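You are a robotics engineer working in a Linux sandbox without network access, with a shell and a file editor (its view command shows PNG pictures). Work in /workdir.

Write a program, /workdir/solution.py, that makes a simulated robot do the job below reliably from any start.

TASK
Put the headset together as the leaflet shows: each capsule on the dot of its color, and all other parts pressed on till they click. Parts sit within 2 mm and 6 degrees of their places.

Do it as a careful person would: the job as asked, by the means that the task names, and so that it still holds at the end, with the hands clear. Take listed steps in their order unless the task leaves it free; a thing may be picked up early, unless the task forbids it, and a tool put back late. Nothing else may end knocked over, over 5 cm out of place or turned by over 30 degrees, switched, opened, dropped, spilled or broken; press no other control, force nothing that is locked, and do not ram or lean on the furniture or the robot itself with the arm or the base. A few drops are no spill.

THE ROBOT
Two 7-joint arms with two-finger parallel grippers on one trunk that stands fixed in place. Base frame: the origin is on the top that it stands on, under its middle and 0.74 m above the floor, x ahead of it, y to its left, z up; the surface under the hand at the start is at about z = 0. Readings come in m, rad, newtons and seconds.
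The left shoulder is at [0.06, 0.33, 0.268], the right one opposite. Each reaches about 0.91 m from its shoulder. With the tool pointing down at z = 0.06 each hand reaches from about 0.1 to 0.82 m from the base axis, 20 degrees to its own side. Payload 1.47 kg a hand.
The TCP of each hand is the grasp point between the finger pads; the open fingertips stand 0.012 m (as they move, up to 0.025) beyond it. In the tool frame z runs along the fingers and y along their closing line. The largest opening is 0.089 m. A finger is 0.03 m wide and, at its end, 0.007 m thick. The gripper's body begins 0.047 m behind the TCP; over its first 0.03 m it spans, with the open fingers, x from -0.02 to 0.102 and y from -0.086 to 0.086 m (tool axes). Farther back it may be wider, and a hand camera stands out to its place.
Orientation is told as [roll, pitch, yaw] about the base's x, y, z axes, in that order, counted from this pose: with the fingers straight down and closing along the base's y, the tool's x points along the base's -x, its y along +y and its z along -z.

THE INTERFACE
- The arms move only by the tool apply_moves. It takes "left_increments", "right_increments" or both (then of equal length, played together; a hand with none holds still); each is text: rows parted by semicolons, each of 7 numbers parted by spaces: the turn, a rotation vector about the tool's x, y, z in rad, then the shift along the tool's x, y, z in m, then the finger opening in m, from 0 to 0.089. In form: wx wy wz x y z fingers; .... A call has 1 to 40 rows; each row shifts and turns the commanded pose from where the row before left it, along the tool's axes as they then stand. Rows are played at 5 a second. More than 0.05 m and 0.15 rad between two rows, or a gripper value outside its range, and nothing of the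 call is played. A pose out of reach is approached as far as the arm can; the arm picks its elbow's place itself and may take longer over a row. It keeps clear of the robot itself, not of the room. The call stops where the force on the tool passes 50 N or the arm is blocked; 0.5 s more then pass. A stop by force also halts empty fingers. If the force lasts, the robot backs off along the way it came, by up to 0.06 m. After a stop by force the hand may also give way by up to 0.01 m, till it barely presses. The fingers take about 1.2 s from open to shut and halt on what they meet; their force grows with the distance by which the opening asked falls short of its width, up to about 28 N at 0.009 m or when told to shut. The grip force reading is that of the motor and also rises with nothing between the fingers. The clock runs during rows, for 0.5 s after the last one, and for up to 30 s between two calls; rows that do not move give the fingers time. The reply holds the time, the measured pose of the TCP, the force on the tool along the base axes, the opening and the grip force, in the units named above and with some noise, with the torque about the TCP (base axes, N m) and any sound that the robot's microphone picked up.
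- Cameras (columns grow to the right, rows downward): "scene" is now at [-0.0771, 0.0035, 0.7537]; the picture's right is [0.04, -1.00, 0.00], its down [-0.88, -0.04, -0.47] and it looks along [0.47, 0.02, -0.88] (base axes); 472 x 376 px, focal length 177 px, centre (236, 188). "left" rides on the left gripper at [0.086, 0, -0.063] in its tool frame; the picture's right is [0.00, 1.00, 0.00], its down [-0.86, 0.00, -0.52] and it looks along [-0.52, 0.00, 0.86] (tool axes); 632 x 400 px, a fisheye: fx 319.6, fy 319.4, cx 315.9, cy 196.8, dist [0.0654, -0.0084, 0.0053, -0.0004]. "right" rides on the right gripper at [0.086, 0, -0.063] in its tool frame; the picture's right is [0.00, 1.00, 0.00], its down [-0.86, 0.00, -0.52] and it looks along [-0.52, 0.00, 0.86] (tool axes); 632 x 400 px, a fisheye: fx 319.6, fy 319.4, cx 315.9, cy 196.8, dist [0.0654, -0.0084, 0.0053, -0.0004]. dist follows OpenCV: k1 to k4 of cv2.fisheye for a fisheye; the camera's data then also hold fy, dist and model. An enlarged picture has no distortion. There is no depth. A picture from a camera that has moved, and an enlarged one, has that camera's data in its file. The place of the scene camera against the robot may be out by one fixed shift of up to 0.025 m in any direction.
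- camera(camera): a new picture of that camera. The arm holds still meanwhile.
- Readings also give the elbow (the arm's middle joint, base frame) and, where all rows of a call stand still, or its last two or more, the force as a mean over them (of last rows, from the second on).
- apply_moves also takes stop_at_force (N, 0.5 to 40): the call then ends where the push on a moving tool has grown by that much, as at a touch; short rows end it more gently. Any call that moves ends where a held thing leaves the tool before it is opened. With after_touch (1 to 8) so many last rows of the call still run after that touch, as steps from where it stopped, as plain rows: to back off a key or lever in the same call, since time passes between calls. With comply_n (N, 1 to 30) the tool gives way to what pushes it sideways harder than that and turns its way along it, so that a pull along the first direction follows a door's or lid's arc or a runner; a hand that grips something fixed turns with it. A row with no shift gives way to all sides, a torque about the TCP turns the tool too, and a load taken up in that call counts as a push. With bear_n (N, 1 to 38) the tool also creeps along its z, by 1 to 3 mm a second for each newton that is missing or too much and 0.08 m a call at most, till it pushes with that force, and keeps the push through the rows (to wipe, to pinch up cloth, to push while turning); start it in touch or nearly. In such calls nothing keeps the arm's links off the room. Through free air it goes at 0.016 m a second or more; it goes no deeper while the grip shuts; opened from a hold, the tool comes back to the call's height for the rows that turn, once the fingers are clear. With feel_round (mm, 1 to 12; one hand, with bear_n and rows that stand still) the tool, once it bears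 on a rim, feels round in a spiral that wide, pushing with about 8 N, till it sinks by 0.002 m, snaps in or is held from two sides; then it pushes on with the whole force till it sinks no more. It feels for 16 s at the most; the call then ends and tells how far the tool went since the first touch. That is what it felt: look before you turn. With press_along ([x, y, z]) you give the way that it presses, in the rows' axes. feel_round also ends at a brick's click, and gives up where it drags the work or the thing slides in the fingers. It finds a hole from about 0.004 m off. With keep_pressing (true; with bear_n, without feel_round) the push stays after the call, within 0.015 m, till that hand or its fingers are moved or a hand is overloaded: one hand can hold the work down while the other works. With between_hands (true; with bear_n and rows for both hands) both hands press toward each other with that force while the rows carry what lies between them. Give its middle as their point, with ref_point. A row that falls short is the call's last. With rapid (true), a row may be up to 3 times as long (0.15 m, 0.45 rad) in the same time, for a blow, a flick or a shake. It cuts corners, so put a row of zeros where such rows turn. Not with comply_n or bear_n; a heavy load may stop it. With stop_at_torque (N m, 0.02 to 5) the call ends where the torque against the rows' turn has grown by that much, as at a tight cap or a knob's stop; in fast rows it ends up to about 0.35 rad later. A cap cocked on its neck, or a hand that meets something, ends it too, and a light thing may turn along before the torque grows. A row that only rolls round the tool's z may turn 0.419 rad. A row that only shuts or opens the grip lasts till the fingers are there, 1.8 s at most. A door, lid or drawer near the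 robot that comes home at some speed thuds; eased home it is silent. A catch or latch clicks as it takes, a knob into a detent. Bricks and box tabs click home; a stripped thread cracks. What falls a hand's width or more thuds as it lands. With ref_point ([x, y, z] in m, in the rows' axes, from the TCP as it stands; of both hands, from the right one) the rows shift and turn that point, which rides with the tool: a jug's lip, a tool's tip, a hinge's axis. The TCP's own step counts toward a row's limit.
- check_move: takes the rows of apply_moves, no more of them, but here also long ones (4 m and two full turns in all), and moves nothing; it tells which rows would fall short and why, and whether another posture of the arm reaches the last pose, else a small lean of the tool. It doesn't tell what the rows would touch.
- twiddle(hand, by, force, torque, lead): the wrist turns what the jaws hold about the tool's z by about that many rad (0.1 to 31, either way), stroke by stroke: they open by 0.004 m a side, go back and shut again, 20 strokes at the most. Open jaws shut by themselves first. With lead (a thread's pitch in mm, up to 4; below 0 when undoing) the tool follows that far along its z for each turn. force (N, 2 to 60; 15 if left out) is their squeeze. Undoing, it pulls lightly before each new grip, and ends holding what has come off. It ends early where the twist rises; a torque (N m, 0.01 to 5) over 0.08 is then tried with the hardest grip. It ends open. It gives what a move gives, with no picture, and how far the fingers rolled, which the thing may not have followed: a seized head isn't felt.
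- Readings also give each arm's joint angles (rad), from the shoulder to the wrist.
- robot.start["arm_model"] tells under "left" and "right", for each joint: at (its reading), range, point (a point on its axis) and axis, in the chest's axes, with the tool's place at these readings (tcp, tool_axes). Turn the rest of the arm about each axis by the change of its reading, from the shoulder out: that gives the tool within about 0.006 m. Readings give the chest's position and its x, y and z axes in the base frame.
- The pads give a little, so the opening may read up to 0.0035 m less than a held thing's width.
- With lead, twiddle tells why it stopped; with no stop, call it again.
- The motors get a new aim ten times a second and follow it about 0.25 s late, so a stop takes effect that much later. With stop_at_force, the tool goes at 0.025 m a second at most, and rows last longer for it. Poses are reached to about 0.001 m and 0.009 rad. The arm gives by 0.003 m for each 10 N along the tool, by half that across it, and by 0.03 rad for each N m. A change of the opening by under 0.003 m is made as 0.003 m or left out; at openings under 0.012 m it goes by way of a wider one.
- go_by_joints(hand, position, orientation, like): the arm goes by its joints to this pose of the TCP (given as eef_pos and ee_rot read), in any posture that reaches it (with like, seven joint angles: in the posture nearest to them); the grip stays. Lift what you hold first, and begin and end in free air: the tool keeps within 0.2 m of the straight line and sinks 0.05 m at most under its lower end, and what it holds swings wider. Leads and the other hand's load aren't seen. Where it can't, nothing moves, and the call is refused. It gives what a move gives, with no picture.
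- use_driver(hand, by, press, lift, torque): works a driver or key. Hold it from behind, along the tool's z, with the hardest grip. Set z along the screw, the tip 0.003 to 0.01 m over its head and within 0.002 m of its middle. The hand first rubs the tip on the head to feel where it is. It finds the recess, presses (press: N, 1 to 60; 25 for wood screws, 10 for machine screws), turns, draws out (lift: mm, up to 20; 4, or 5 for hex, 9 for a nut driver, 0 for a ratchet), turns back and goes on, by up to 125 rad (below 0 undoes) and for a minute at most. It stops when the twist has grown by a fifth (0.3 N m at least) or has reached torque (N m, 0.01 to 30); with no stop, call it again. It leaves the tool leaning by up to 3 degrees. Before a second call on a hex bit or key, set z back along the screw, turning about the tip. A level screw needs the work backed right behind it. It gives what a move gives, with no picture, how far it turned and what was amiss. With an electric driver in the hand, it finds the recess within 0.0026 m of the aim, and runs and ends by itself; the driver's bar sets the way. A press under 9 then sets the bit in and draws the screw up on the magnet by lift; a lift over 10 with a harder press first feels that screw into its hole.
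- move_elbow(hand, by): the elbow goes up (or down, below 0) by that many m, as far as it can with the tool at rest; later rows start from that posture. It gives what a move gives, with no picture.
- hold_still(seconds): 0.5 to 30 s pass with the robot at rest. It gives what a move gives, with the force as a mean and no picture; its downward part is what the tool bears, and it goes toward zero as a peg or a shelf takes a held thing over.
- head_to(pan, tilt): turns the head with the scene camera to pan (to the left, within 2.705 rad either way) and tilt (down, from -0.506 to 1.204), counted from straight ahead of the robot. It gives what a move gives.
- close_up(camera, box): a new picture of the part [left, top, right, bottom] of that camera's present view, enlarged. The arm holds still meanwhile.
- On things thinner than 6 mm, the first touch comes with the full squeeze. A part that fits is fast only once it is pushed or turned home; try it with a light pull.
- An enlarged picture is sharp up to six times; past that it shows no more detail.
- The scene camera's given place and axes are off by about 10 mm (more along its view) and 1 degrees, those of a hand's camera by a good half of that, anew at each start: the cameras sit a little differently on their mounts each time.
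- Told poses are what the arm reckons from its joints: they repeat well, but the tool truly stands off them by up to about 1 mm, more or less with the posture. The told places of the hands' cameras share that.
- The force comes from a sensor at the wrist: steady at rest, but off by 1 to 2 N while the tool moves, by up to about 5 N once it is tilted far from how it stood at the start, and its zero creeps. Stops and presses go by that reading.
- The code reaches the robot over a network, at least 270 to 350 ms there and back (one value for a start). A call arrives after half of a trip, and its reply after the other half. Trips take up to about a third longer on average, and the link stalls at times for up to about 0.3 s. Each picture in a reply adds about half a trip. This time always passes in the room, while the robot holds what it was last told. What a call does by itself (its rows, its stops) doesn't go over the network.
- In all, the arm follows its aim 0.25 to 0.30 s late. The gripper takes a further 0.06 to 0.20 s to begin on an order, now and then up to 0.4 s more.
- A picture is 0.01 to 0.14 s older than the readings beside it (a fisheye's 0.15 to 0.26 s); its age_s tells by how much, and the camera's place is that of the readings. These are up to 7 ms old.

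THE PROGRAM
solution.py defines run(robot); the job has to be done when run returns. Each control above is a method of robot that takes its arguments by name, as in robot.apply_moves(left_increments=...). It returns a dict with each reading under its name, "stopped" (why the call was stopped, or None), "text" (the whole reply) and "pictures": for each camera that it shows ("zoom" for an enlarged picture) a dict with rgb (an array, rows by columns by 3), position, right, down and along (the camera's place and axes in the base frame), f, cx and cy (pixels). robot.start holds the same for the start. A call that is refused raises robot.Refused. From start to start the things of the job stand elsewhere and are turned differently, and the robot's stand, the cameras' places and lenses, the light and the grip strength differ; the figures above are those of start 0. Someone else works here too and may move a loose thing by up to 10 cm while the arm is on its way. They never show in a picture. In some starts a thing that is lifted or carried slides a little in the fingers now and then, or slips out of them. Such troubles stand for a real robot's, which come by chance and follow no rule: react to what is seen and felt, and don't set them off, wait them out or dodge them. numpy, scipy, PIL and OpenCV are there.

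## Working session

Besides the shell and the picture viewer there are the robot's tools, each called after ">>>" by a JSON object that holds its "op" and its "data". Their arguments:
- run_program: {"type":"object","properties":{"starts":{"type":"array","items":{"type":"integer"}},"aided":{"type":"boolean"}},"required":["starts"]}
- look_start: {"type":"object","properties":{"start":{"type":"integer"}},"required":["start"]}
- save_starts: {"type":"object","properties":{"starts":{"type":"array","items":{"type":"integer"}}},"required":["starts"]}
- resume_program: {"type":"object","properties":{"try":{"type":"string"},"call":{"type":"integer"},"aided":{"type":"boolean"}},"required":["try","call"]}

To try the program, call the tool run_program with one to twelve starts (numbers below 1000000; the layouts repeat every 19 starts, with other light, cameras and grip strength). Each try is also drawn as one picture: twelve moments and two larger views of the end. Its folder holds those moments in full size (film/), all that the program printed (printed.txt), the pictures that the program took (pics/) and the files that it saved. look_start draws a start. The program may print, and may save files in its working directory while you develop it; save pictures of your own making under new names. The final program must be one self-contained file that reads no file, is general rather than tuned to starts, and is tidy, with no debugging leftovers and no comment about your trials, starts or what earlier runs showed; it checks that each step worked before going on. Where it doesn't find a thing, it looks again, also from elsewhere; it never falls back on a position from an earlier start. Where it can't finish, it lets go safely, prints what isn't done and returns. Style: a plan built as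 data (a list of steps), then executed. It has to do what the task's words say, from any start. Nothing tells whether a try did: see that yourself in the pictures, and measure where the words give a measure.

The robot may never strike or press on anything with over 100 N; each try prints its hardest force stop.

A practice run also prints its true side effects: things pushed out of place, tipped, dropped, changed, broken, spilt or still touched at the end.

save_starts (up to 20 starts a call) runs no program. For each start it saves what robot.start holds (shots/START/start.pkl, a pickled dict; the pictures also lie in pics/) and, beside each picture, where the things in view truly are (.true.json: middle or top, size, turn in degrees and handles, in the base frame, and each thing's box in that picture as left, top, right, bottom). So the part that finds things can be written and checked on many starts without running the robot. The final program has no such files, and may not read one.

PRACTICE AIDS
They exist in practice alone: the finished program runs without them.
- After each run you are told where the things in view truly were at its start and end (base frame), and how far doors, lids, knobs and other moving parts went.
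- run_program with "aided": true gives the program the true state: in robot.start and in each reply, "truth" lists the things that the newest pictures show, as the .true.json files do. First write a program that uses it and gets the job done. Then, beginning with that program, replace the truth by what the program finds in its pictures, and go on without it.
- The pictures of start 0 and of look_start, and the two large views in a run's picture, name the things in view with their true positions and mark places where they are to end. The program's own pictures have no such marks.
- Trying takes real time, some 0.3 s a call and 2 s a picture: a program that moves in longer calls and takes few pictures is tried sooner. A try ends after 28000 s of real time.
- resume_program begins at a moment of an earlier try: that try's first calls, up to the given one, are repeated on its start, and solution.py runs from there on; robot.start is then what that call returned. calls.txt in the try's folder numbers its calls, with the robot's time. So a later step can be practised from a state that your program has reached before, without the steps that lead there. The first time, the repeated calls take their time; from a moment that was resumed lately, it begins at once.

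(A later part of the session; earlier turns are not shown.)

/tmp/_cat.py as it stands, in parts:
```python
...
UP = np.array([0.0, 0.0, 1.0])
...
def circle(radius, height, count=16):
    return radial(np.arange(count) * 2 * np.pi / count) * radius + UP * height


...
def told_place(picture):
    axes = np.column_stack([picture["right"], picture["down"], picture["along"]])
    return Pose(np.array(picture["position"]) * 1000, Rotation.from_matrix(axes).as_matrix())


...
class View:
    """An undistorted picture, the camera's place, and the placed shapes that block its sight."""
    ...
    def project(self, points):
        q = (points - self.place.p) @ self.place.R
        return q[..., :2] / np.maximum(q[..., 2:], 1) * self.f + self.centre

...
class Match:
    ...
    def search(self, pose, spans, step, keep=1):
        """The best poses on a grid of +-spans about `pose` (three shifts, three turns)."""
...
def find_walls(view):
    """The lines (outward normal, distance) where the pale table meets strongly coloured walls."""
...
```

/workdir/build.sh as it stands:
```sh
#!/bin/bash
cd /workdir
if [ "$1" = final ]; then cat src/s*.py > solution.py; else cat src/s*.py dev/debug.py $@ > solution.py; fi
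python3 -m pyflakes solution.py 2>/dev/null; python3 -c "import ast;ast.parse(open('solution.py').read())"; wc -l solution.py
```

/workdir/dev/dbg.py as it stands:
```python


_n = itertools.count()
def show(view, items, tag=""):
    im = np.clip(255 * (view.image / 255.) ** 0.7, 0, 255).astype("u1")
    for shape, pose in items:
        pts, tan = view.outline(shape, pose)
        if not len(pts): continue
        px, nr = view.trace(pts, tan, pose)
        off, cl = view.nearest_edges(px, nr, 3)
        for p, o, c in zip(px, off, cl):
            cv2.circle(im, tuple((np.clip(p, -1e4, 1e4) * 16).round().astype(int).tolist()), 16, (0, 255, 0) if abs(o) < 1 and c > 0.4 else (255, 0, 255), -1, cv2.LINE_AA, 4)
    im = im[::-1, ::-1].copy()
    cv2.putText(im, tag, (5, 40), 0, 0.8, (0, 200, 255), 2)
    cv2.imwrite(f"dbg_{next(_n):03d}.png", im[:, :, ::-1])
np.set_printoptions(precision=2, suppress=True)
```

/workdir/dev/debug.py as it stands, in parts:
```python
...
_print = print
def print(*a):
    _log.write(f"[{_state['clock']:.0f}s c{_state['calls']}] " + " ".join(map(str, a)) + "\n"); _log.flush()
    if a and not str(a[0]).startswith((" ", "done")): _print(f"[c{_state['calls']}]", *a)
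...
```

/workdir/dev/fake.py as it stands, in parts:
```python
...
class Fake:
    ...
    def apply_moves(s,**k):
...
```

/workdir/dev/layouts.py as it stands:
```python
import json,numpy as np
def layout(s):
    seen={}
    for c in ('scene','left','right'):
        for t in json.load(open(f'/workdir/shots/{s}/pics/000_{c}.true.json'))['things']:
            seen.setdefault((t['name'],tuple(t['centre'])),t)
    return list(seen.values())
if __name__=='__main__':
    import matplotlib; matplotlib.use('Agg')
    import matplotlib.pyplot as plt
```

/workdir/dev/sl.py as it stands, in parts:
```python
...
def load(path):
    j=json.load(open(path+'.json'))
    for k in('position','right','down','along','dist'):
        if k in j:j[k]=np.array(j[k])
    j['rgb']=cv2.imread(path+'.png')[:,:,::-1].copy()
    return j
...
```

View /workdir/runs/030_start181/film.png

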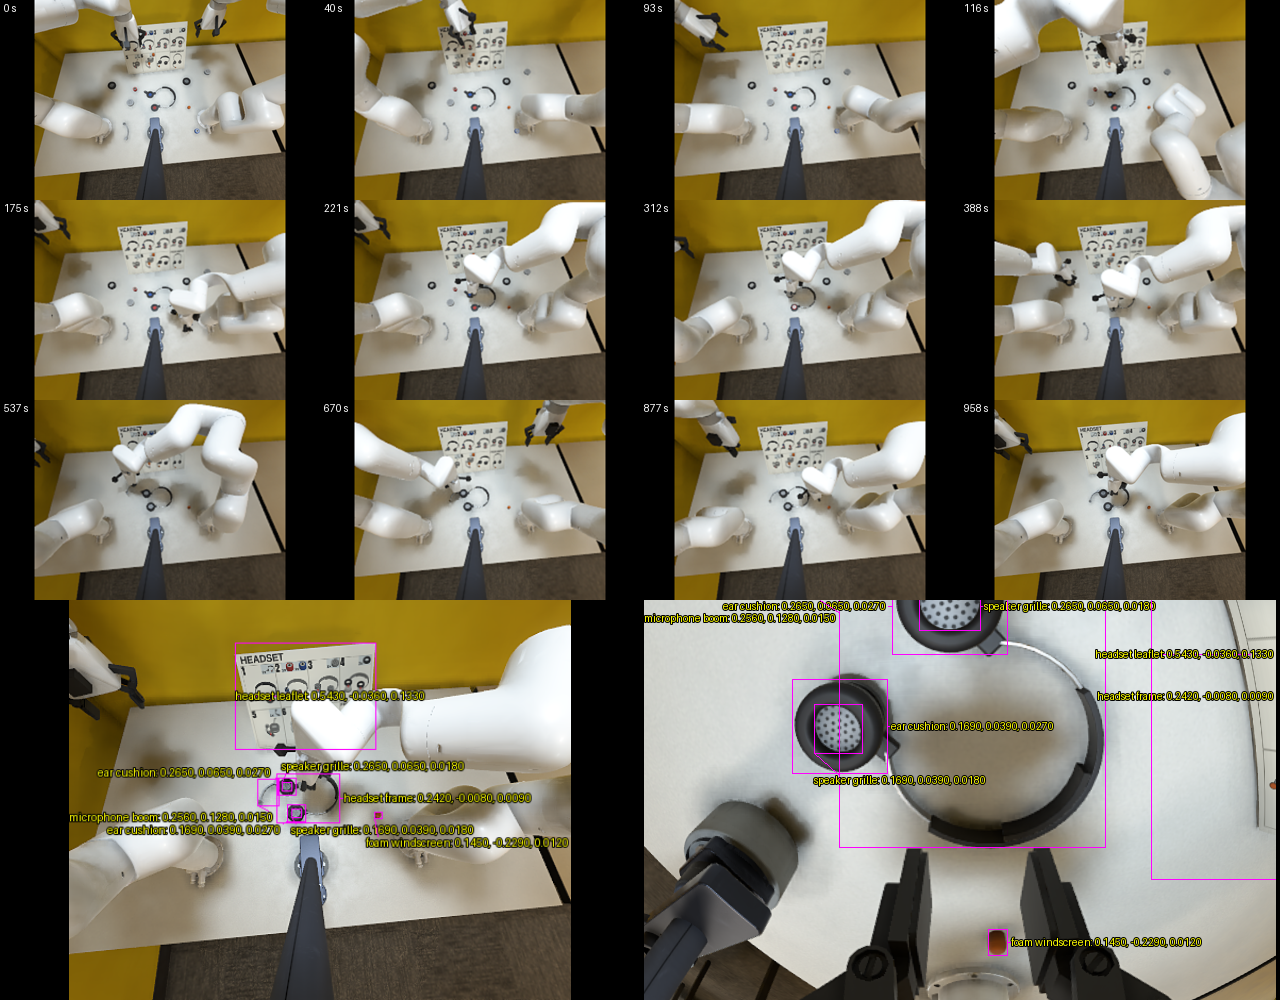

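```bash
cd /workdir/runs; sed -n 232,241p 030_start20/calls.txt; sed -n 330,400p 030_start181/log.txt | cut -c1-200
```

```text
232 474.3 s close_up
233 478.2 s apply_moves
234 481.8 s apply_moves
235 483.8 s apply_moves
236 488.9 s check_move
237 494.4 s apply_moves
238 495.6 s apply_moves
239 499.5 s check_move
240 508.4 s apply_moves
241 509.8 s apply_moves
[692s c342]    picture 61 right [ 143.9 -229.6   57.2] y-2.36 t0.26 open 19.4
[692s c342]     fit foam r4/250 q0.87/98 [ 145.1 -228.8   -0. ] y-2.36 moved 0.1
[694s c343]  put down foam near [ 224.6 -150.3    0. ] y0.00
[703s c347]   approach right cost 0.8 [ 223.4 -151.1   57.2] y-2.36 t0.26 twist -0.0
[708s c348]    sink 4 N -> False at 0.2 [ 223.2 -150.7   56.4] clicks 3 F[-0.3  0.4 -0.6]
[711s c350]  pick foam [ 224.6 -150.3    0. ] y-2.36
[714s c352]   approach right cost 0.2 [ 224.6 -150.3   29.3] y-2.36 twist -0.0
[715s c354]    picture 62 right [ 224.3 -150.1   74.1] y-2.35 open 35.3
[715s c354]     fit foam r12/250 q0.14/98 [ 211.3 -135.     0. ] y-2.36 moved 20.3
[715s c354] setback at foam onto the pin: the foam is not where it was
[720s c357]    picture 63 right [ 266.1 -156.1  301. ] y-2.44 t0.20 open 88.9
[720s c357]     kept frame q0.68 [215.9  50.1  -0. ] y-2.88
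[720s c357]     found foam q0.89 [ 143.8 -230.5   -0. ] y-0.00
[720s c357]   missing: []
[720s c357] shift foam from [ 143.8 -230.5   -0. ] y-0.00
[720s c357]  pick foam [ 143.8 -230.5   -0. ] y-0.00
[730s c359]   approach right cost 2.3 [ 143.  -231.4   29.6] y-2.36 t0.26 twist -0.1
[732s c361]    picture 64 right [ 142.7 -231.6   74.3] y-2.35 t0.26 open 35.3
[732s c361]     fit foam r12/250 q0.85/98 [ 144.9 -228.9   -0. ] y-2.36 moved 1.9
[735s c363]    sink 5 N -> False at 31.2 [ 143.9 -229.5   60.8] clicks 3 F[ 0.   0.5 -0.3]
[738s c366]    picture 65 right [ 143.9 -229.5   60.8] y-2.36 t0.26 open 19.4
[738s c366]     fit foam r4/250 q0.83/98 [ 144.9 -229.    -0. ] y-2.36 moved 0.0
[740s c367]  put down foam near [ 303.8 -270.5    0. ] y-0.00
[745s c369]   approach right cost 0.8 [ 302.7 -270.5   60.8] y-2.88 t0.26 twist 0.0
[749s c370]    sink 4 N -> False at 0.9 [ 302.3 -270.1   60.7] clicks 3 F[ 0.   0.5 -0.3]
[753s c372]  pick foam [ 303.8 -270.5    0. ] y-2.88
[755s c374]   approach right cost 0.2 [ 303.8 -270.5   29.3] y-2.88 twist 0.0
[757s c376]    picture 66 right [ 303.5 -270.2   74.2] y-2.88 open 35.3
[757s c376]     fit foam r12/250 q0.21/98 [ 310.7 -255.9    0. ] y-2.88 moved 16.1
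[757s c376] setback at foam onto the pin: the foam is not where it was
[761s c379]    picture 67 right [ 315.  -238.7  299.3] y-2.79 t0.20 open 88.9
[761s c379]     found foam q0.80 [ 144.  -229.8   -0. ] y-0.00
[761s c379]   missing: []
[761s c379] shift foam from [ 144.  -229.8   -0. ] y-0.00
[761s c379]  pick foam [ 144.  -229.8   -0. ] y-0.00
[770s c381]   approach right cost 2.2 [ 143.1 -230.6   29.6] y-2.36 t0.26 twist -0.1
[772s c383]    picture 68 right [ 142.2 -230.8   74.9] y-2.36 t0.26 open 35.0
[772s c383]     fit foam r12/250 q0.87/98 [ 144.8 -229.1   -0. ] y-2.36 moved 1.1
[776s c385]    sink 5 N -> False at 27.8 [ 144.2 -230.2   57.4] clicks 3 F[ 0.1  0.3 -0.5]
[778s c388]    picture 69 right [ 144.1 -230.2   57.4] y-2.36 t0.27 open 18.6
[778s c388]     fit foam r4/250 q0.85/98 [ 145.  -228.9   -0. ] y-2.36 moved 0.3
[781s c389]  put down foam near [ 144.  -109.8    0. ] y-0.00
[784s c391]   approach right cost 1.0 [ 143.5 -111.3   57.4] y-2.09 t0.27 twist -0.2
[789s c392]    sink 4 N -> False at -0.7 [ 144.2 -111.6   55.7] clicks 3 F[ 0.1  0.3 -0.7]
[793s c394]  pick foam [ 144.  -109.8    0. ] y-2.09
[796s c396]   approach right cost 0.5 [ 144.  -109.8   29.3] y-2.09 twist -0.2
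[797s c398]    picture 70 right [ 145.  -109.6   74.1] y-2.10 open 35.0
[797s c398]     fit foam r12/250 q0.11/98 [142.8 -95.6   0. ] y-2.09 moved 14.2
[797s c398] setback at foam onto the pin: the foam is not where it was
[802s c401]    picture 71 right [194.  -96.2 300.6] y-2.89 t0.20 open 88.9
[802s c401]     kept frame q0.66 [214.5  51.5  -0. ] y-2.87
[802s c401]     found foam q0.87 [ 143.4 -229.2   -0. ] y-0.00
[802s c401]   missing: []
[802s c401] shift foam from [ 143.4 -229.2   -0. ] y-0.00
[802s c401]  pick foam [ 143.4 -229.2   -0. ] y-0.00
[813s c403]   approach right cost 2.3 [ 142.5 -230.1   29.6] y-2.36 t0.26 twist -0.1
[815s c405]    picture 72 right [ 142.3 -231.1   74.2] y-2.36 t0.26 open 35.0
[815s c405]     fit foam r12/250 q0.86/98 [ 145.2 -228.9   -0. ] y-2.36 moved 1.8
[818s c407]    sink 5 N -> False at 28.8 [ 144.  -229.7   58.4] clicks 3 F[ 0.   0.3 -0.6]
[821s c410]    picture 73 right [ 144.  -229.7   58.3] y-2.35 t0.26 open 19.8
[821s c410]     fit foam r4/250 q0.88/98 [ 144.8 -229.3   -0. ] y-2.36 moved 0.5
[823s c411]  put down foam near [ 263.4 -189.2    0. ] y-0.00
[828s c413]   approach right cost 1.2 [ 262.6 -188.7   58.3] y2.88 t0.26 twist -0.9
[832s c414]    sink 4 N -> False at -0.3 [ 262.1 -188.5   57. ] clicks 3 F[-0.2  0.4 -0.5]
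[836s c416]  pick foam [ 263.4 -189.2    0. ] y2.88
[839s c418]   approach right cost 0.6 [ 263.4 -189.2   29.3] y2.62 twist -1.1
[840s c420]    picture 74 right [ 263.  -189.8   74.6] y2.61 open 35.0
[840s c420]     fit foam r12/250 q0.19/98 [ 253.2 -188.2   -0. ] y2.62 moved 10.2
[840s c420] setback at foam onto the pin: the foam is not where it was
[844s c423]    picture 75 right [ 314.5 -237.1  300.2] y2.70 t0.20 open 88.9
[844s c423]     kept frame q0.60 [214.8  53.   -0. ] y-2.87
```

```bash
cd /workdir; ls dev | tr '\n' ' '; cat dev/x22.py; grep -n "fell short" -B6 runs/030_start221/log.txt | cut -c1-200 | head -60
```

```text
bun.py bundle.py c1.py c2.py c3.py c4.py c5.py c6.py c7.py c8.py c9.py cal_table.pkl dbg.py dbg_000.png dbg_001.png dbg_002.png dbg_003.png dbg_004.png dbg_005.png debug.py dimfit.py e1.py e2.py e3.py e4.py e5.py e6.py ed.py edge.py fake.py fr.pkl g1.py g2.py g3.py g4.py g5.py g6.py g7.py layouts.py lib.py m1_arm.py meas.py ov.py par_all.pkl par_frame.pkl par_r.pkl pm.py rooms.pkl shapes0.py sl.py t1.py t2.py t3.py t4.py t5.py t6.py t7.py t8.py t9.py v1_geom.py v2_fit.py x1.py x10.py x11.py x12.py x13.py x14.py x2.py x20.py x21.py x22.py x3.py x4.py x5.py x6.py x7.py x8.py x9.py zoom.py import json
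S='left'
def run(robot):
    h=Hand.__new__(Hand); h.robot,h.side,h.reply,h.asked,h.clicks,h.load=robot,S,robot.start,0,0,None
    p0=Pose.level(h.pose.p,h.pose.yaw); B=np.array([-17,0,-27.]); b0=p0(B); rng=np.random.default_rng(1); out=[]
    for i in range(70):
        d=np.r_[rng.uniform(-1.2,1.2,2),0]; tilt=np.r_[rng.uniform(-.012,.012,2),0]
        g=Pose(p0.p+p0.R@d,p0.R@turn(tilt))
        h.play([h.pose.shifted(UP*(p0.p[2]+3-h.pose.p[2])),g.shifted(UP*3),g.shifted(UP*3),g.shifted(UP*3)])
        pre=(h.pose(B)-b0)@p0.R; at=h.pose
        st=h.play([at.shifted(-UP*1.5*k) for k in range(1,6)],stop_at_force=3)
        post=(h.pose(B)-b0)@p0.R; out.append([*pre,*post,bool(st)])
    json.dump(np.array(out).tolist(),open('hops.json','w'))
72-[149s c62]     fit red capsule r4/32 q0.77/272 [478.  439.4   5.1] y-0.36 moved 0.4
73-[149s c62] done: red capsule onto the red dot
74-[149s c62]  pick grille [244.8 263.5   0. ] y0.00
75-[155s c64]   approach left cost 1.4 [244.8 263.5  29.3] y-3.14 twist 0.3
76-[157s c66]    picture 14 left [244.4 263.3  75.3] y-3.14 open 60.5
77-[157s c66]     fit grille r12/250 q0.65/194 [244.8 264.    0. ] y-3.14 moved 0.5
78:[159s c67] setback at grille onto the blue dot: the left hand fell short (None)
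--
91-[159s c79]    cannot follow left [244.8 264.   29.3] y-2.88 5 left hand would fall short: row 6 (row 6: the arm would meet the robot's body; short by 0.045 m and 0.0 rad; another posture of the arm
92-[159s c79] setback at grille onto the blue dot: no hand gets there
93-[159s c79]  pick grille [244.8 264.    0. ] y-3.14
94-[170s c81]   approach left cost 2.2 [244.8 264.   29.3] y1.31 twist -1.5
95-[171s c83]    picture 15 left [245.6 264.   74.4] y1.31 open 60.5
96-[171s c83]     fit grille r12/250 q0.75/194 [245.2 264.2   0. ] y1.31 moved 0.4
97:[174s c85] setback at grille onto the blue dot: the left hand fell short (None)
--
113-[174s c98]    cannot follow left [245.2 264.2  29.3] y-1.83 5 left hand would fall short: row 7 (row 7: the arm would meet the robot's body; short by 0.011 m and 0.14 rad; another posture of the a
114-[174s c99]    cannot follow left [245.2 264.2  29.3] y-1.83 5 left hand would fall short: row 8 (row 8: the arm would meet the robot's body; short by 0.011 m and 0.14 rad; another posture of the a
115-[174s c100]    cannot follow left [245.2 264.2  29.3] y-1.83 5 left hand would fall short: row 6 (row 6: the arm would meet the robot's body; short by 0.013 m and 0.401 rad; another posture of the
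116-[195s c103]   approach left cost 2.7 [245.2 264.2  29.3] y-1.57 twist 1.9
117-[196s c105]    picture 16 left [245.6 263.4  74.1] y-1.58 open 60.5
118-[196s c105]     fit grille r12/250 q0.67/194 [245.2 264.3  -0. ] y-1.57 moved 0.1
119:[199s c107] setback at grille onto the blue dot: the left hand fell short (None)
```

```bash
cd /workdir; cat > dev/x23.py <<'E'
def run(robot):
    def show(r):
        t=r["text"]; i=t.find("truth"); _print(t[:1300].replace("\n"," | ")); _print()
    show(robot.start)
    show(robot.hold_still(seconds=2))
    show(robot.apply_moves(right_increments="0 0 0 0 0 0 0.016; 0 0 0 0 0 0 0.016") if robot.start["clock"]>300 else robot.apply_moves(left_increments="0 0 0 0 0 0 0.06; 0 0 0 0 0 0 0.06"))
E
./build.sh dev/x23.py
```

```text
1624 solution.py
```

>>> {"op": "resume_program", "data": {"try": "030_start181", "call": 257}}

```text
start 181: the program ran to its end; ended at 536 s after 2 calls; force stops 0; side effects: hs cushion left is still touched; picture: runs/031_start181/film.png
truly, at the start (base frame, m): headset frame middle [0.236, -0.052, 0.009], turned -166.0 degrees; blue speaker capsule middle [-0.009, -0.25, 0.009], turned -30.0 degrees; red speaker capsule middle [0.31, 0.122, 0.009], turned 125.0 degrees; speaker grille middle [0.212, 0.155, 0.008], turned 62.0 degrees; ear cushion middle [0.353, 0.285, 0.008], turned -152.0 degrees; speaker grille middle [0.41, -0.417, 0.008], turned -101.0 degrees; ear cushion middle [0.343, -0.247, 0.008], turned 43.0 degrees; microphone boom middle [0.03, 0.186, 0.012], turned 63.0 degrees; foam windscreen middle [0.145, -0.229, 0.012], turned 173.0 degrees; headset leaflet middle [0.543, -0.036, 0.133], turned -87.0 degrees
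truly, at the end (base frame, m): headset frame middle [0.24, -0.026, 0.009], turned -166.0 degrees; red speaker capsule middle [0.168, 0.022, 0.014], turned 141.0 degrees; speaker grille middle [0.264, 0.047, 0.018], turned 46.0 degrees; ear cushion middle [0.264, 0.047, 0.027], turned 164.0 degrees; speaker grille middle [0.167, 0.022, 0.018], turned -13.0 degrees; ear cushion middle [0.167, 0.022, 0.027], turned 57.0 degrees; microphone boom middle [0.282, 0.121, 0.01], turned 86.0 degrees; foam windscreen middle [0.145, -0.229, 0.012], turned 173.0 degrees; headset leaflet middle [0.543, -0.036, 0.133], turned -87.0 degrees
 | left_gripper_force: 0.0 | left_joint angles: [-0.333, -0.625, -0.133, 2.292, -0.084, 1.47, 0.093] | left_elbow: [-0.0637, 0.2939, 0.5358] | right_eef_pos: [0.2879, 0.0842, 0.0623] | right_ee_rot: [0.0, -0.006, -1.323] | right_ft_force: [-2.9, -7.8, 39.6] | right_mean force: [-2.99, -7.91, 39.22] | right_torque: [-0.94, 0.35, 0.03] | right_width: 0.016 | right_gripper_force: 27.7 | right_joint angles: [1.114, 0.274, -0.044, 2.22, 0.014, 0.651, -0.759] | right_elbow: [0.12, -0.2141, 0.5361] | right joints allow a turn about the tool's z of: [4.538, -2.967] | chest position: [-0.0001, 0.0, 0.268] | chest axes: [[1.0, 0.0, 0.0004], [0.0, 1.0, 0.0001], [-0.0004, -0.0001, 1.0]] | head pan, tilt: [-0.105, 1.189]

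clock: 533.5 | left_eef_pos: [0.3179, 0.4798, 0.3324] | left_ee_rot: [-0.005, 0.002, -2.616] | left_ft_force: [-0.6, 0.0, 0.2] | left_mean force: [-0.5, 0.14, 0.32] | left_torque: [0.03, -0.1, 0.0] | left_width: 0.0361 | left_gripper_force: 0.0 | left_joint angles: [-0.333, -0.625, -0.133, 2.292, -0.084, 1.47, 0.093] | left_elbow: [-0.0637, 0.2939, 0.5358] | right_eef_pos: [0.2882, 0.0848, 0.062] | right_ee_rot: [0.002, -0.004, -1.323] | right_ft_force: [-2.7, -6.6, 39.1] | right_mean force: [-2.77, -7.16, 39.34] | right_torque: [-0.89, 0.3, 0.02] | right_width: 0.016 | right_gripper_force: 27.7 | right_joint angles: [1.114, 0.276, -0.044, 2.22, 0.014, 0.649, -0.759] | right_elbow: [0.12, -0.2141, 0.5361] | chest position: [-0.0001, 0.0, 0.268] | chest axes: [[1.0, 0.0, 0.0004], [0.0, 1.0, 0.0001], [-0.0004, -0.0001, 1.0]] | head pan, tilt: [-0.105, 1.189]

clock: 536.3 | left_eef_pos: [0.318, 0.4798, 0.3322] | left_ee_rot: [-0.005, 0.002, -2.616] | left_ft_force: [-0.6, 0.1, 0.6] | left_mean force: [-0.51, 0.17, 0.34] | left_torque: [0.02, -0.1, 0.0] | left_width: 0.0361 | left_gripper_force: 0.1 | left_joint angles: [-0.333, -0.625, -0.133, 2.292, -0.084, 1.47, 0.093] | left_elbow: [-0.0637, 0.2939, 0.5358] | right_eef_pos: [0.2878, 0.0852, 0.0624] | right_ee_rot: [0.0, -0.006, -1.323] | right_ft_force: [0.0, 0.3, 0.1] | right_mean force: [0.01, 0.23, 0.08] | right_torque: [-0.07, 0.0, 0.0] | right_width: 0.016 | right_gripper_force: 0.0 | right_joint angles: [1.11, 0.274, -0.04, 2.22, 0.012, 0.651, -0.756] | right_elbow: [0.1199, -0.2149, 0.5361] | right joints allow a turn about the tool's z of: [4.538, -2.443] | chest position: [-0.0, 0.0, 0.268] | chest axes: [[1.0, 0.0, 0.0], [0.0, 1.0, 0.0], [0.0, 0.0, 1.0]] | head pan, tilt: [-0.105, 1.189]
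```

>>> {"op": "resume_program", "data": {"try": "030_start20", "call": 237}}

```text
start 20: the program ran to its end; ended at 499 s after 2 calls; force stops 0; side effects: none; picture: runs/032_start20/film.png
truly, at the start (base frame, m): headset frame middle [0.277, 0.321, 0.009], turned -36.0 degrees; blue speaker capsule middle [0.139, 0.021, 0.009], turned -130.0 degrees; red speaker capsule middle [0.542, 0.321, 0.009], turned 3.0 degrees; speaker grille middle [0.486, 0.367, 0.008], turned 60.0 degrees; ear cushion middle [0.345, 0.619, 0.008], turned 86.0 degrees; speaker grille middle [0.403, 0.089, 0.008], turned 59.0 degrees; ear cushion middle [0.267, -0.056, 0.008], turned -79.0 degrees; microphone boom middle [0.584, 0.413, 0.012], turned -40.0 degrees; foam windscreen middle [0.038, 0.229, 0.012], turned -171.0 degrees; headset leaflet middle [0.511, -0.046, 0.133], turned -139.0 degrees
truly, at the end (base frame, m): headset frame middle [0.333, 0.261, 0.009], turned -3.0 degrees; blue speaker capsule middle [0.288, 0.199, 0.014], turned -71.0 degrees; red speaker capsule middle [0.388, 0.193, 0.014], turned -59.0 degrees; speaker grille middle [0.388, 0.194, 0.018], turned -3.0 degrees; ear cushion middle [0.388, 0.194, 0.027], turned 38.0 degrees; speaker grille middle [0.288, 0.199, 0.018], turned 71.0 degrees; ear cushion middle [0.288, 0.199, 0.027], turned -82.0 degrees; microphone boom middle [0.277, 0.135, 0.015], turned -3.0 degrees; foam windscreen middle [0.038, 0.229, 0.012], turned -171.0 degrees; headset leaflet middle [0.511, -0.046, 0.133], turned -139.0 degrees
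346, -1.407, -0.712, 2.176, -0.852, 2.121, 1.073] | left_elbow: [-0.217, 0.2669, 0.3551] | right_eef_pos: [0.3559, -0.3198, 0.3279] | right_ee_rot: [0.07, 0.014, -3.039] | right_ft_force: [-12.8, 25.3, -3.3] | right_mean force: [-13.0, 26.75, -3.17] | right_torque: [-2.19, -0.89, 2.71] | right_width: 0.0 | right_gripper_force: 20.2 | right_joint angles: [0.281, -0.648, -0.134, 2.321, -0.152, 1.456, 0.087] | right_elbow: [-0.068, -0.3738, 0.5329] | right joints allow a turn about the tool's z of: [4.538, -4.538] | chest position: [-0.0001, 0.0001, 0.2681] | chest axes: [[1.0, 0.0, 0.0001], [0.0, 1.0, -0.0003], [-0.0001, 0.0003, 1.0]] | head pan, tilt: [0.419, 1.044]

clock: 497.2 | left_eef_pos: [-0.0899, 0.5884, 0.3299] | left_ee_rot: [0.0, -0.003, -1.044] | left_ft_force: [-0.1, 0.0, 0.1] | left_mean force: [-0.11, 0.0, 0.15] | left_torque: [0.0, -0.04, 0.0] | left_width: 0.0221 | left_gripper_force: 0.0 | left_joint angles: [-0.346, -1.407, -0.712, 2.176, -0.852, 2.121, 1.073] | left_elbow: [-0.217, 0.2669, 0.3551] | right_eef_pos: [0.3559, -0.3198, 0.328] | right_ee_rot: [0.07, 0.014, -3.039] | right_ft_force: [-12.7, 25.2, -3.4] | right_mean force: [-12.72, 25.32, -3.37] | right_torque: [-2.23, -0.86, 2.7] | right_width: 0.0 | right_gripper_force: 20.1 | right_joint angles: [0.279, -0.648, -0.134, 2.321, -0.154, 1.456, 0.087] | right_elbow: [-0.068, -0.3738, 0.5329] | chest position: [-0.0001, 0.0001, 0.2681] | chest axes: [[1.0, 0.0, 0.0001], [0.0, 1.0, -0.0003], [-0.0001, 0.0003, 1.0]] | head pan, tilt: [0.419, 1.044]

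clock: 498.9 | left_eef_pos: [-0.09, 0.5885, 0.3299] | left_ee_rot: [0.0, -0.003, -1.044] | left_ft_force: [-0.1, 0.0, 0.2] | left_mean force: [-0.1, 0.0, 0.17] | left_torque: [-0.01, -0.03, -0.01] | left_width: 0.0221 | left_gripper_force: 0.1 | left_joint angles: [-0.346, -1.407, -0.712, 2.176, -0.852, 2.121, 1.073] | left_elbow: [-0.217, 0.2669, 0.3551] | right_eef_pos: [0.3561, -0.3199, 0.3277] | right_ee_rot: [0.075, 0.017, -3.042] | right_ft_force: [-15.5, 25.7, -3.9] | right_mean force: [-15.25, 25.7, -3.85] | right_torque: [-2.31, -1.04, 2.74] | right_width: 0.0161 | right_gripper_force: 0.0 | right_joint angles: [0.279, -0.649, -0.131, 2.323, -0.155, 1.452, 0.093] | right_elbow: [-0.0691, -0.3741, 0.5329] | right joints allow a turn about the tool's z of: [4.538, -4.538] | chest position: [-0.0001, 0.0001, 0.2681] | chest axes: [[1.0, 0.0, 0.0001], [0.0, 1.0, -0.0003], [-0.0001, 0.0003, 1.0]] | head pan, tilt: [0.419, 1.044]
```

>>> {"op": "resume_program", "data": {"try": "030_start221", "call": 67}}

```text
start 221: the program ran to its end; ended at 163 s after 2 calls; force stops 0; side effects: none; picture: runs/033_start221/film.png
truly, at the start (base frame, m): headset frame middle [0.444, 0.52, 0.009], turned -20.0 degrees; blue speaker capsule middle [0.225, 0.145, 0.009], turned 177.0 degrees; red speaker capsule middle [0.267, 0.334, 0.009], turned -56.0 degrees; speaker grille middle [0.245, 0.264, 0.008], turned 93.0 degrees; ear cushion middle [0.638, 0.272, 0.008], turned -30.0 degrees; speaker grille middle [0.483, 0.224, 0.008], turned -23.0 degrees; ear cushion middle [0.321, 0.225, 0.008], turned 126.0 degrees; microphone boom middle [0.559, 0.339, 0.012], turned 50.0 degrees; foam windscreen middle [0.134, 0.014, 0.012], turned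 127.0 degrees; headset leaflet middle [0.5, -0.071, 0.133], turned -125.0 degrees
truly, at the end (base frame, m): headset frame middle [0.445, 0.52, 0.009], turned -20.0 degrees; blue speaker capsule middle [0.384, 0.475, 0.014], turned -114.0 degrees; red speaker capsule middle [0.478, 0.44, 0.014], turned -46.0 degrees; speaker grille middle [0.245, 0.264, 0.008], turned 93.0 degrees; ear cushion middle [0.638, 0.272, 0.008], turned -30.0 degrees; speaker grille middle [0.483, 0.224, 0.008], turned -23.0 degrees; ear cushion middle [0.321, 0.225, 0.008], turned 126.0 degrees; microphone boom middle [0.559, 0.339, 0.012], turned 50.0 degrees; foam windscreen middle [0.134, 0.014, 0.012], turned 127.0 degrees; headset leaflet middle [0.5, -0.071, 0.133], turned -125.0 degrees
 -0.864, 0.429, 3.154, 0.443, 0.852, 0.061] | left_elbow: [-0.1333, 0.3221, 0.495] | left hand out of reach, approached as far as the arm can: row 1 (row 1: the arm would meet the robot's body; short by 0.014 m and 0.0 rad) | right_eef_pos: [0.3497, -0.2521, 0.3302] | right_ee_rot: [0.0, 0.002, -2.878] | right_ft_force: [0.0, -0.3, -0.1] | right_torque: [0.04, 0.0, -0.01] | right_width: 0.0402 | right_gripper_force: 0.1 | right_joint angles: [0.094, -0.618, 0.12, 2.293, 0.07, 1.461, -0.077] | right_elbow: [-0.067, -0.336, 0.5369] | left joints allow a turn about the tool's z of: [3.316, 0.0] | chest position: [0.0001, 0.0, 0.2682] | chest axes: [[1.0, 0.0, 0.0], [0.0, 1.0, 0.0], [0.0, 0.0, 1.0]] | head pan, tilt: [0.871, 0.988]

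clock: 161.8 | left_eef_pos: [0.2444, 0.2634, 0.0754] | left_ee_rot: [0.007, 0.0, -3.142] | left_ft_force: [0.2, -0.2, -0.3] | left_mean force: [0.12, -0.13, -0.3] | left_torque: [0.01, 0.03, 0.0] | left_width: 0.0605 | left_gripper_force: 0.0 | left_joint angles: [0.073, -0.864, 0.429, 3.154, 0.443, 0.852, 0.061] | left_elbow: [-0.1333, 0.3221, 0.495] | right_eef_pos: [0.3497, -0.2521, 0.3302] | right_ee_rot: [0.0, 0.002, -2.878] | right_ft_force: [0.1, -0.1, -0.1] | right_mean force: [0.11, -0.35, -0.17] | right_torque: [0.01, 0.01, -0.01] | right_width: 0.0402 | right_gripper_force: 0.0 | right_joint angles: [0.094, -0.618, 0.12, 2.293, 0.07, 1.461, -0.077] | right_elbow: [-0.067, -0.336, 0.5369] | chest position: [0.0001, 0.0, 0.2682] | chest axes: [[1.0, 0.0, 0.0], [0.0, 1.0, 0.0], [0.0, 0.0, 1.0]] | head pan, tilt: [0.871, 0.988]

clock: 163.0 | left_eef_pos: [0.2444, 0.2634, 0.0754] | left_ee_rot: [0.007, 0.0, -3.142] | left_ft_force: [0.1, -0.1, -0.3] | left_mean force: [0.13, -0.16, -0.3] | left_torque: [0.0, 0.02, 0.01] | left_width: 0.0605 | left_gripper_force: 0.0 | left_joint angles: [0.073, -0.864, 0.429, 3.154, 0.443, 0.852, 0.061] | left_elbow: [-0.1333, 0.3221, 0.495] | right_eef_pos: [0.3497, -0.2521, 0.3302] | right_ee_rot: [0.0, 0.002, -2.878] | right_ft_force: [0.1, -0.2, -0.2] | right_mean force: [0.12, -0.34, -0.15] | right_torque: [0.02, 0.01, -0.01] | right_width: 0.0402 | right_gripper_force: 0.1 | right_joint angles: [0.094, -0.618, 0.12, 2.293, 0.07, 1.461, -0.077] | right_elbow: [-0.067, -0.336, 0.5369] | left joints allow a turn about the tool's z of: [3.316, 0.0] | chest position: [0.0001, 0.0, 0.2682] | chest axes: [[1.0, 0.0, 0.0], [0.0, 1.0, 0.0], [0.0, 0.0, 1.0]] | head pan, tilt: [0.871, 0.988]
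```

```bash
cd /workdir; cat > dev/r1.py <<'E'
import re,glob,numpy as np,pickle
s=pickle.load(open('/workdir/shots/0/start.pkl','rb'))
m=s['arm_model']['left']
print(np.round(m['range'],3).tolist()); print(np.round(m['point'],3).tolist()); print(np.round(m['axis'],2).tolist()); print(m['at'], m['tcp'])
rows=[]
for f in sorted(glob.glob('/workdir/runs/030_*/log.txt')+glob.glob('/workdir/runs/025_*/log.txt')):
    L=open(f).read().split('\n')
    for i,l in enumerate(L):
        g=re.search(r'approach (\w+) cost (\S+) \[(.*?)\] y(\S+)(?: t(\S+))? twist (\S+)',l)
        if not g: continue
        p=np.array(g[3].split(),float); yaw=float(g[4]); t=float(g[5] or 0)
        base=np.array([60,330 if g[1]=='left' else -330])
        w=p[:2]-270*np.sin(t)*np.array([np.cos(yaw),np.sin(yaw)])
        reach=np.linalg.norm(w-base); d=np.linalg.norm(p[:2]-base)
        if reach<250:
            bad=''
            for k in L[i+1:i+8]:
                if 'approach' in k: break
                if 'fell short' in k or 'cannot rise' in k: bad='SHORT'
                gg=re.search(r'sink 5 N -> False at (\S+)',k)
                if gg and float(gg[1])>3: bad='SINKSHORT'
            rows.append((round(reach),round(d),t,float(g[6]),g[1][0],round(p[2]),bad,f.split('/')[3]))
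for r in sorted(rows): print(*r)
E
python3 dev/r1.py
```

```text
[[-3.054, 3.054], [-2.025, 2.059], [-3.054, 3.054], [-0.052, 3.159], [-3.054, 3.054], [-1.658, 3.107], [-3.054, 3.054]]
[[0.06, 0.33, 0.0], [0.06, 0.33, 0.0], [-0.012, 0.387, 0.278], [0.034, 0.368, 0.294], [0.352, 0.226, 0.245], [0.352, 0.226, 0.245], [0.42, 0.194, 0.148]]
[[0.0, 0.0, -1.0], [0.62, 0.79, 0.0], [0.25, -0.19, -0.95], [0.4, 0.91, -0.08], [-0.85, 0.4, 0.35], [0.43, 0.9, 0.0], [-0.0, -0.0, 1.0]]
[0.66672, -0.3187, -0.2707, 2.24222, -0.08988, 1.20829, -2.70107] [0.4204, 0.1936, -0.0019]
178 178 0.0 -0.1 l 35  025_start2
180 180 0.0 -0.4 l 35  025_start116
185 185 0.0 1.4 r 35  030_start161
196 196 0.0 -1.5 l 29 SHORT 030_start221
196 196 0.0 0.3 l 29 SHORT 030_start221
197 197 0.0 0.6 r 28  025_start18
197 197 0.0 1.9 l 29 SHORT 030_start221
198 129 0.26 -0.1 r 30 SINKSHORT 030_start181
199 130 0.26 -0.1 r 30 SINKSHORT 030_start181
199 130 0.26 -0.1 r 30 SINKSHORT 030_start181
199 130 0.26 -0.1 r 30 SINKSHORT 030_start181
199 130 0.26 -0.1 r 30 SINKSHORT 030_start181
201 201 0.0 0.7 l 27 SINKSHORT 030_start121
202 202 0.0 -2.4 l 27  030_start121
202 202 0.0 -0.3 l 27  025_start2
202 202 0.0 -0.3 l 65  025_start2
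202 202 0.0 0.7 l 27 SINKSHORT 030_start121
203 134 0.26 -0.1 r 30 SINKSHORT 030_start181
206 206 0.0 -0.3 l 27  025_start116
206 206 0.0 -0.2 l 42  025_start2
207 207 0.0 0.5 l 35  030_start221
209 209 0.0 0.6 l 29  030_start141
211 142 0.26 0.1 l 28  030_start61
213 213 0.0 -2.7 l 27  030_start161
215 215 0.0 0.1 r 29  030_start61
215 215 0.0 0.5 l 30  025_start116
215 215 0.0 0.5 l 30  025_start116
216 216 0.0 0.5 l 30  025_start116
216 216 0.0 1.5 l 27  030_start101
218 177 0.26 -1.1 l 30  030_start241
218 218 0.0 0.1 l 27  030_start121
218 218 0.0 0.5 l 30  025_start2
218 218 0.0 0.5 l 30  025_start2
218 218 0.0 0.5 l 30  025_start2
218 218 0.0 0.5 l 30  025_start2
218 218 0.0 0.5 l 30  025_start2
219 219 0.0 0.6 r 35  025_start18
220 220 0.0 0.5 l 30  025_start2
220 220 0.0 1.5 l 27  030_start61
221 221 0.0 0.4 l 27  030_start101
223 223 0.0 0.5 l 44  025_start116
224 156 0.26 0.2 r 29  030_start141
227 227 0.0 -1.1 l 27  030_start141
227 227 0.0 0.4 r 27  030_start81
227 227 0.0 1.2 l 27  030_start161
228 107 0.52 0.7 l 30  030_start20
229 229 0.0 2.7 l 27  025_start18
231 161 0.26 0.0 l 30  030_start201
232 232 0.0 -0.1 r 29  030_start81
233 233 0.0 -0.6 r 27  025_start18
233 233 0.0 -0.6 r 27  025_start18
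233 233 0.0 -0.6 r 27  025_start18
233 233 0.0 -0.6 r 28  025_start18
236 167 0.26 -0.2 l 29  030_start41
236 236 0.0 -0.2 r 29  030_start181
237 118 0.52 -0.7 r 30  030_start181
237 237 0.0 -1.9 l 27  030_start241
238 238 0.0 -0.2 r 27  030_start161
238 238 0.0 -0.2 r 65  025_start18
238 238 0.0 0.2 l 43  030_start101
238 238 0.0 0.3 r 35  030_start141
239 239 0.0 -0.2 r 41  025_start18
239 239 0.0 0.1 l 65  030_start101
239 239 0.0 0.1 r 27  025_start2
240 240 0.0 -1.8 r 28  025_start18
240 240 0.0 -1.8 r 28  025_start18
240 240 0.0 1.4 r 28  025_start18
241 241 0.0 0.1 r 27  025_start116
242 242 0.0 -0.5 r 35  030_start181
243 109 0.52 0.1 r 30  030_start181
243 243 0.0 0.1 l 29  030_start20
244 110 0.52 0.1 r 30 SHORT 025_start10
244 244 0.0 -0.0 r 29  030_start181
244 244 0.0 0.9 l 27  025_start2
244 244 0.0 1.9 l 27  025_start116
245 245 0.0 1.9 l 27  025_start2
247 247 0.0 -1.1 r 29  030_start181
248 248 0.0 0.6 l 35  030_start221
248 248 0.0 0.8 l 27  025_start2
248 248 0.0 0.8 l 27  025_start2
249 115 0.52 -0.0 r 27  030_start61
249 249 0.0 -0.1 l 27  030_start61
```

View /workdir/runs/032_start20/film.png

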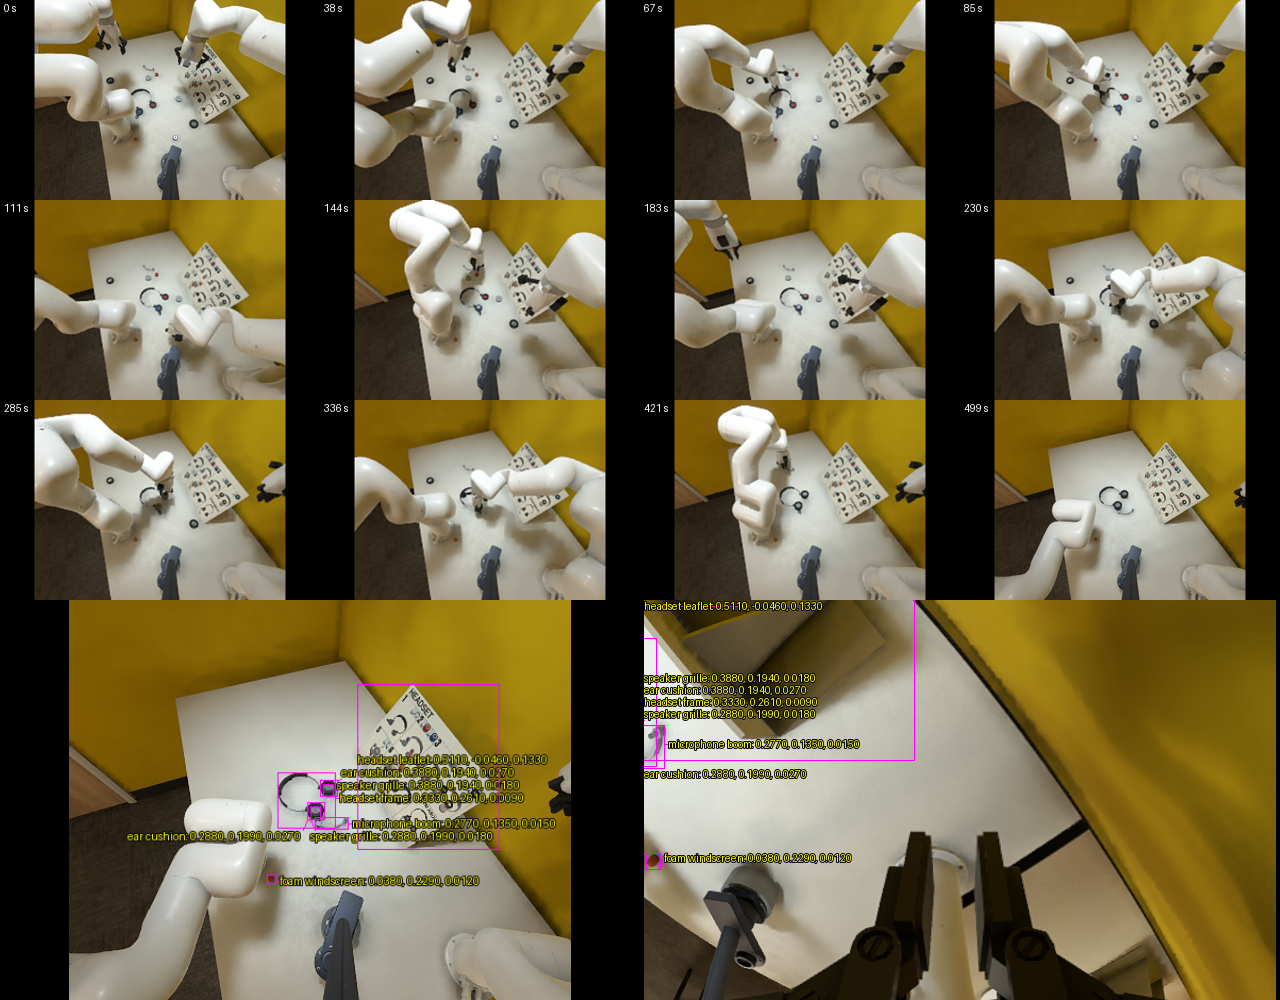

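```bash
cd /workdir/dev; cat sl.py; cat fake.py; cat > r2.py <<'E'
from sl import *
import pickle,sys
from PIL import Image
ims=[]
for n in map(int,sys.argv[1:]):
    s=pickle.load(open(f'/workdir/shots/{n}/start.pkl','rb')); p=s['pictures']['scene']
    v=View(p,told_place(p)); w=find_walls(v); print(n,[(round(math.degrees(math.atan2(a[1],a[0]))),d) for a,d in w])
    im=cv2.resize(p['rgb'],None,fx=1.4,fy=1.4)
    for a,d in w:
        for t in np.arange(-1200,1200,40):
            q=v.project(a*d+t*np.cross(UP,a))*1.4; cv2.circle(im,tuple(int(x) for x in q),2,(0,0,255),-1)
    ims.append(im)
Image.fromarray(np.hstack(ims)).save('/tmp/a.png')
E
python3 r2.py 20 1
```

```text
import json,cv2,numpy as np,glob,pickle,time,itertools
def load(path):
    j=json.load(open(path+'.json'))
    for k in('position','right','down','along','dist'):
        if k in j:j[k]=np.array(j[k])
    j['rgb']=cv2.imread(path+'.png')[:,:,::-1].copy()
    return j
_src=''.join(open(f).read() for f in sorted(glob.glob('/workdir/src/s*.py')))
open('/tmp/_cat.py','w').write(_src)
exec(compile(_src,'/tmp/_cat.py','exec'),globals())
exec(open('/workdir/dev/dbg.py').read(),globals())
def data(s):
    log=json.load(open(f'/workdir/runs/020_start{s}/log.json'))
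    pics=sorted(glob.glob(f'/workdir/runs/020_start{s}/pics/*zoom.png'))[1:]
    return [(l,load(p[:-4])) for l,p in zip(log,pics)]
from layouts import layout
"""Planning-only dry run: exact kinematics, vision replaced by truth."""
import sys, os
from c5 import *
import sl
G=sl.__dict__
rooms=pickle.load(open('/workdir/dev/rooms.pkl','rb'))
class Fake:
    class Refused(Exception): pass
    def __init__(s,n):
        s.start=pickle.load(open(f'/workdir/shots/{n}/start.pkl','rb')); s.state=dict(s.start); s.rows=0; s.calls=0
    def check_move(s,**k):
        t=list(k.values())[0].split(';'); assert len(t)<=40,len(t)
        return {'text':'every row is in reach'}
    def apply_moves(s,**k):
        key=[x for x in k if 'incr' in x][0]; side=key.split('_')[0]; st=s.state=dict(s.state); s.calls+=1
        P=Pose(np.array(st[side+'_eef_pos']),Rotation.from_euler('xyz',st[side+'_ee_rot']).as_matrix())
        for row in k[key].split(';'):
            v=np.array(row.split(),float); s.rows+=1
            assert np.linalg.norm(v[:3])<.15 and np.linalg.norm(v[3:6])<.05
            P=P*Pose(TOOL_AXES@v[3:6],turn(TOOL_AXES@v[:3]))
        st[side+'_eef_pos']=P.p; st[side+'_ee_rot']=Rotation.from_matrix(P.R).as_euler('xyz'); st[side+'_width']=v[6]
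        h=[h for h in JOB.bench.hands if h.side==side][0]
        if v[6]*1000<WID[0] and 'grip' in WID: st[side+'_width']=WID[0]/1000
        j=list(st[side+'_joint angles']); j[6]=h.twist(Pose(P.p*1000,P.R))*h.wrist_sense; st[side+'_joint angles']=j
        st['stopped']=None; st['heard']='snap' if k.get('stop_at_force',0)>8 else None
        return st
WID=[0]
def go(n,verbose=False):
    global JOB
    T=truth(n); log=[]
    Hand.calibrate=lambda h:None
    G['find_leaflet']=lambda *a:Pose(*rooms[n][:2])
    class V:
        def __init__(s,h): s.place=h.pose*h.camera; s.blockers=[]
    Hand.look=lambda h,box=0:V(h)
    Thing.measure=lambda t,v,g,*a,**k:Fit(g,0.8,100)
    Thing.has_its_colour=Frame.has_its_colour=lambda *a:True
    Job.held_pose=lambda j,h,v:h.load_pose; Job.seen_height=lambda j,h:h.load_pose.p[2]
    left=[(k,p) for k,p in T if 'leaf' not in k]; tiles_=[0]
    def study(s,v):
        tiles_[0]+=1
        s.bench.frame.seats.update({'blue dot':CUPS[0],'red dot':CUPS[1]})
        c=s.shown(v.place)
        for t in s.bench.loose():
            for k,p in list(left):
                if not t.found and all(w in k for w in t.kind.name.split()) and c[np.linalg.norm(s.spots-p.p,axis=1).argmin()]>0.3:
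                    t.pose,t.found=p,True; left.remove((k,p))
    Survey.study=study
    def wrapf(cls,name,b=None,a=None):
        f=ORIG.setdefault((cls,name),getattr(cls,name))
        def g(*x,**k):
            if b:b(*x,**k)
            r=f(*x,**k)
            if a:a(r,*x,**k)
            return r
        g.__name__=name; setattr(cls,name,g)
    def init(r,j,*a):
        global JOB; JOB=j
    wrapf(Job,'__init__',a=init)
    wrapf(Job,'shift',b=lambda j,t,c:log.append(f'SHIFT {t.kind.name}'),a=lambda r,j,t,c:log.append(f'->{t.pose.p[:2].round()}'))
    def ap(r,*a,**k):
        WID[:]=[r.grip.hold.width,'grip']; log.append(f'{r.hand.side[0]}{r.cost:.1f}'+('*' if r.grip.lean else ''))
    wrapf(Bench,'approach',a=ap)
    wrapf(Bench,'paths',a=lambda r,b,h,g:r or log.append(f'[nopath {h.side[0]} {h.pose.p.round()} {g.p.round()}]' if 'V' in os.environ and sum('nopath' in x for x in log)<3 else 'x'))
    wrapf(Job,'fetch',b=lambda j,s:log.append('|'))
    G['print']=lambda *a:None if a[0]=='done:' else log.append('\n   '+' '.join(map(str,a))+'\n')
    r=Fake(n); t=time.time(); run(r)
    print(n,f'tiles {tiles_[0]} calls {r.calls} rows {r.rows} cpu {time.time()-t:.0f}:',*log,flush=True)
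ORIG={}
if __name__=='__main__':
    for n in map(int,sys.argv[1:]): go(n)
20 [(43, np.float64(1120.0)), (-47, np.float64(690.0))]
1 [(45, np.float64(1130.0)), (-45, np.float64(510.0))]
```

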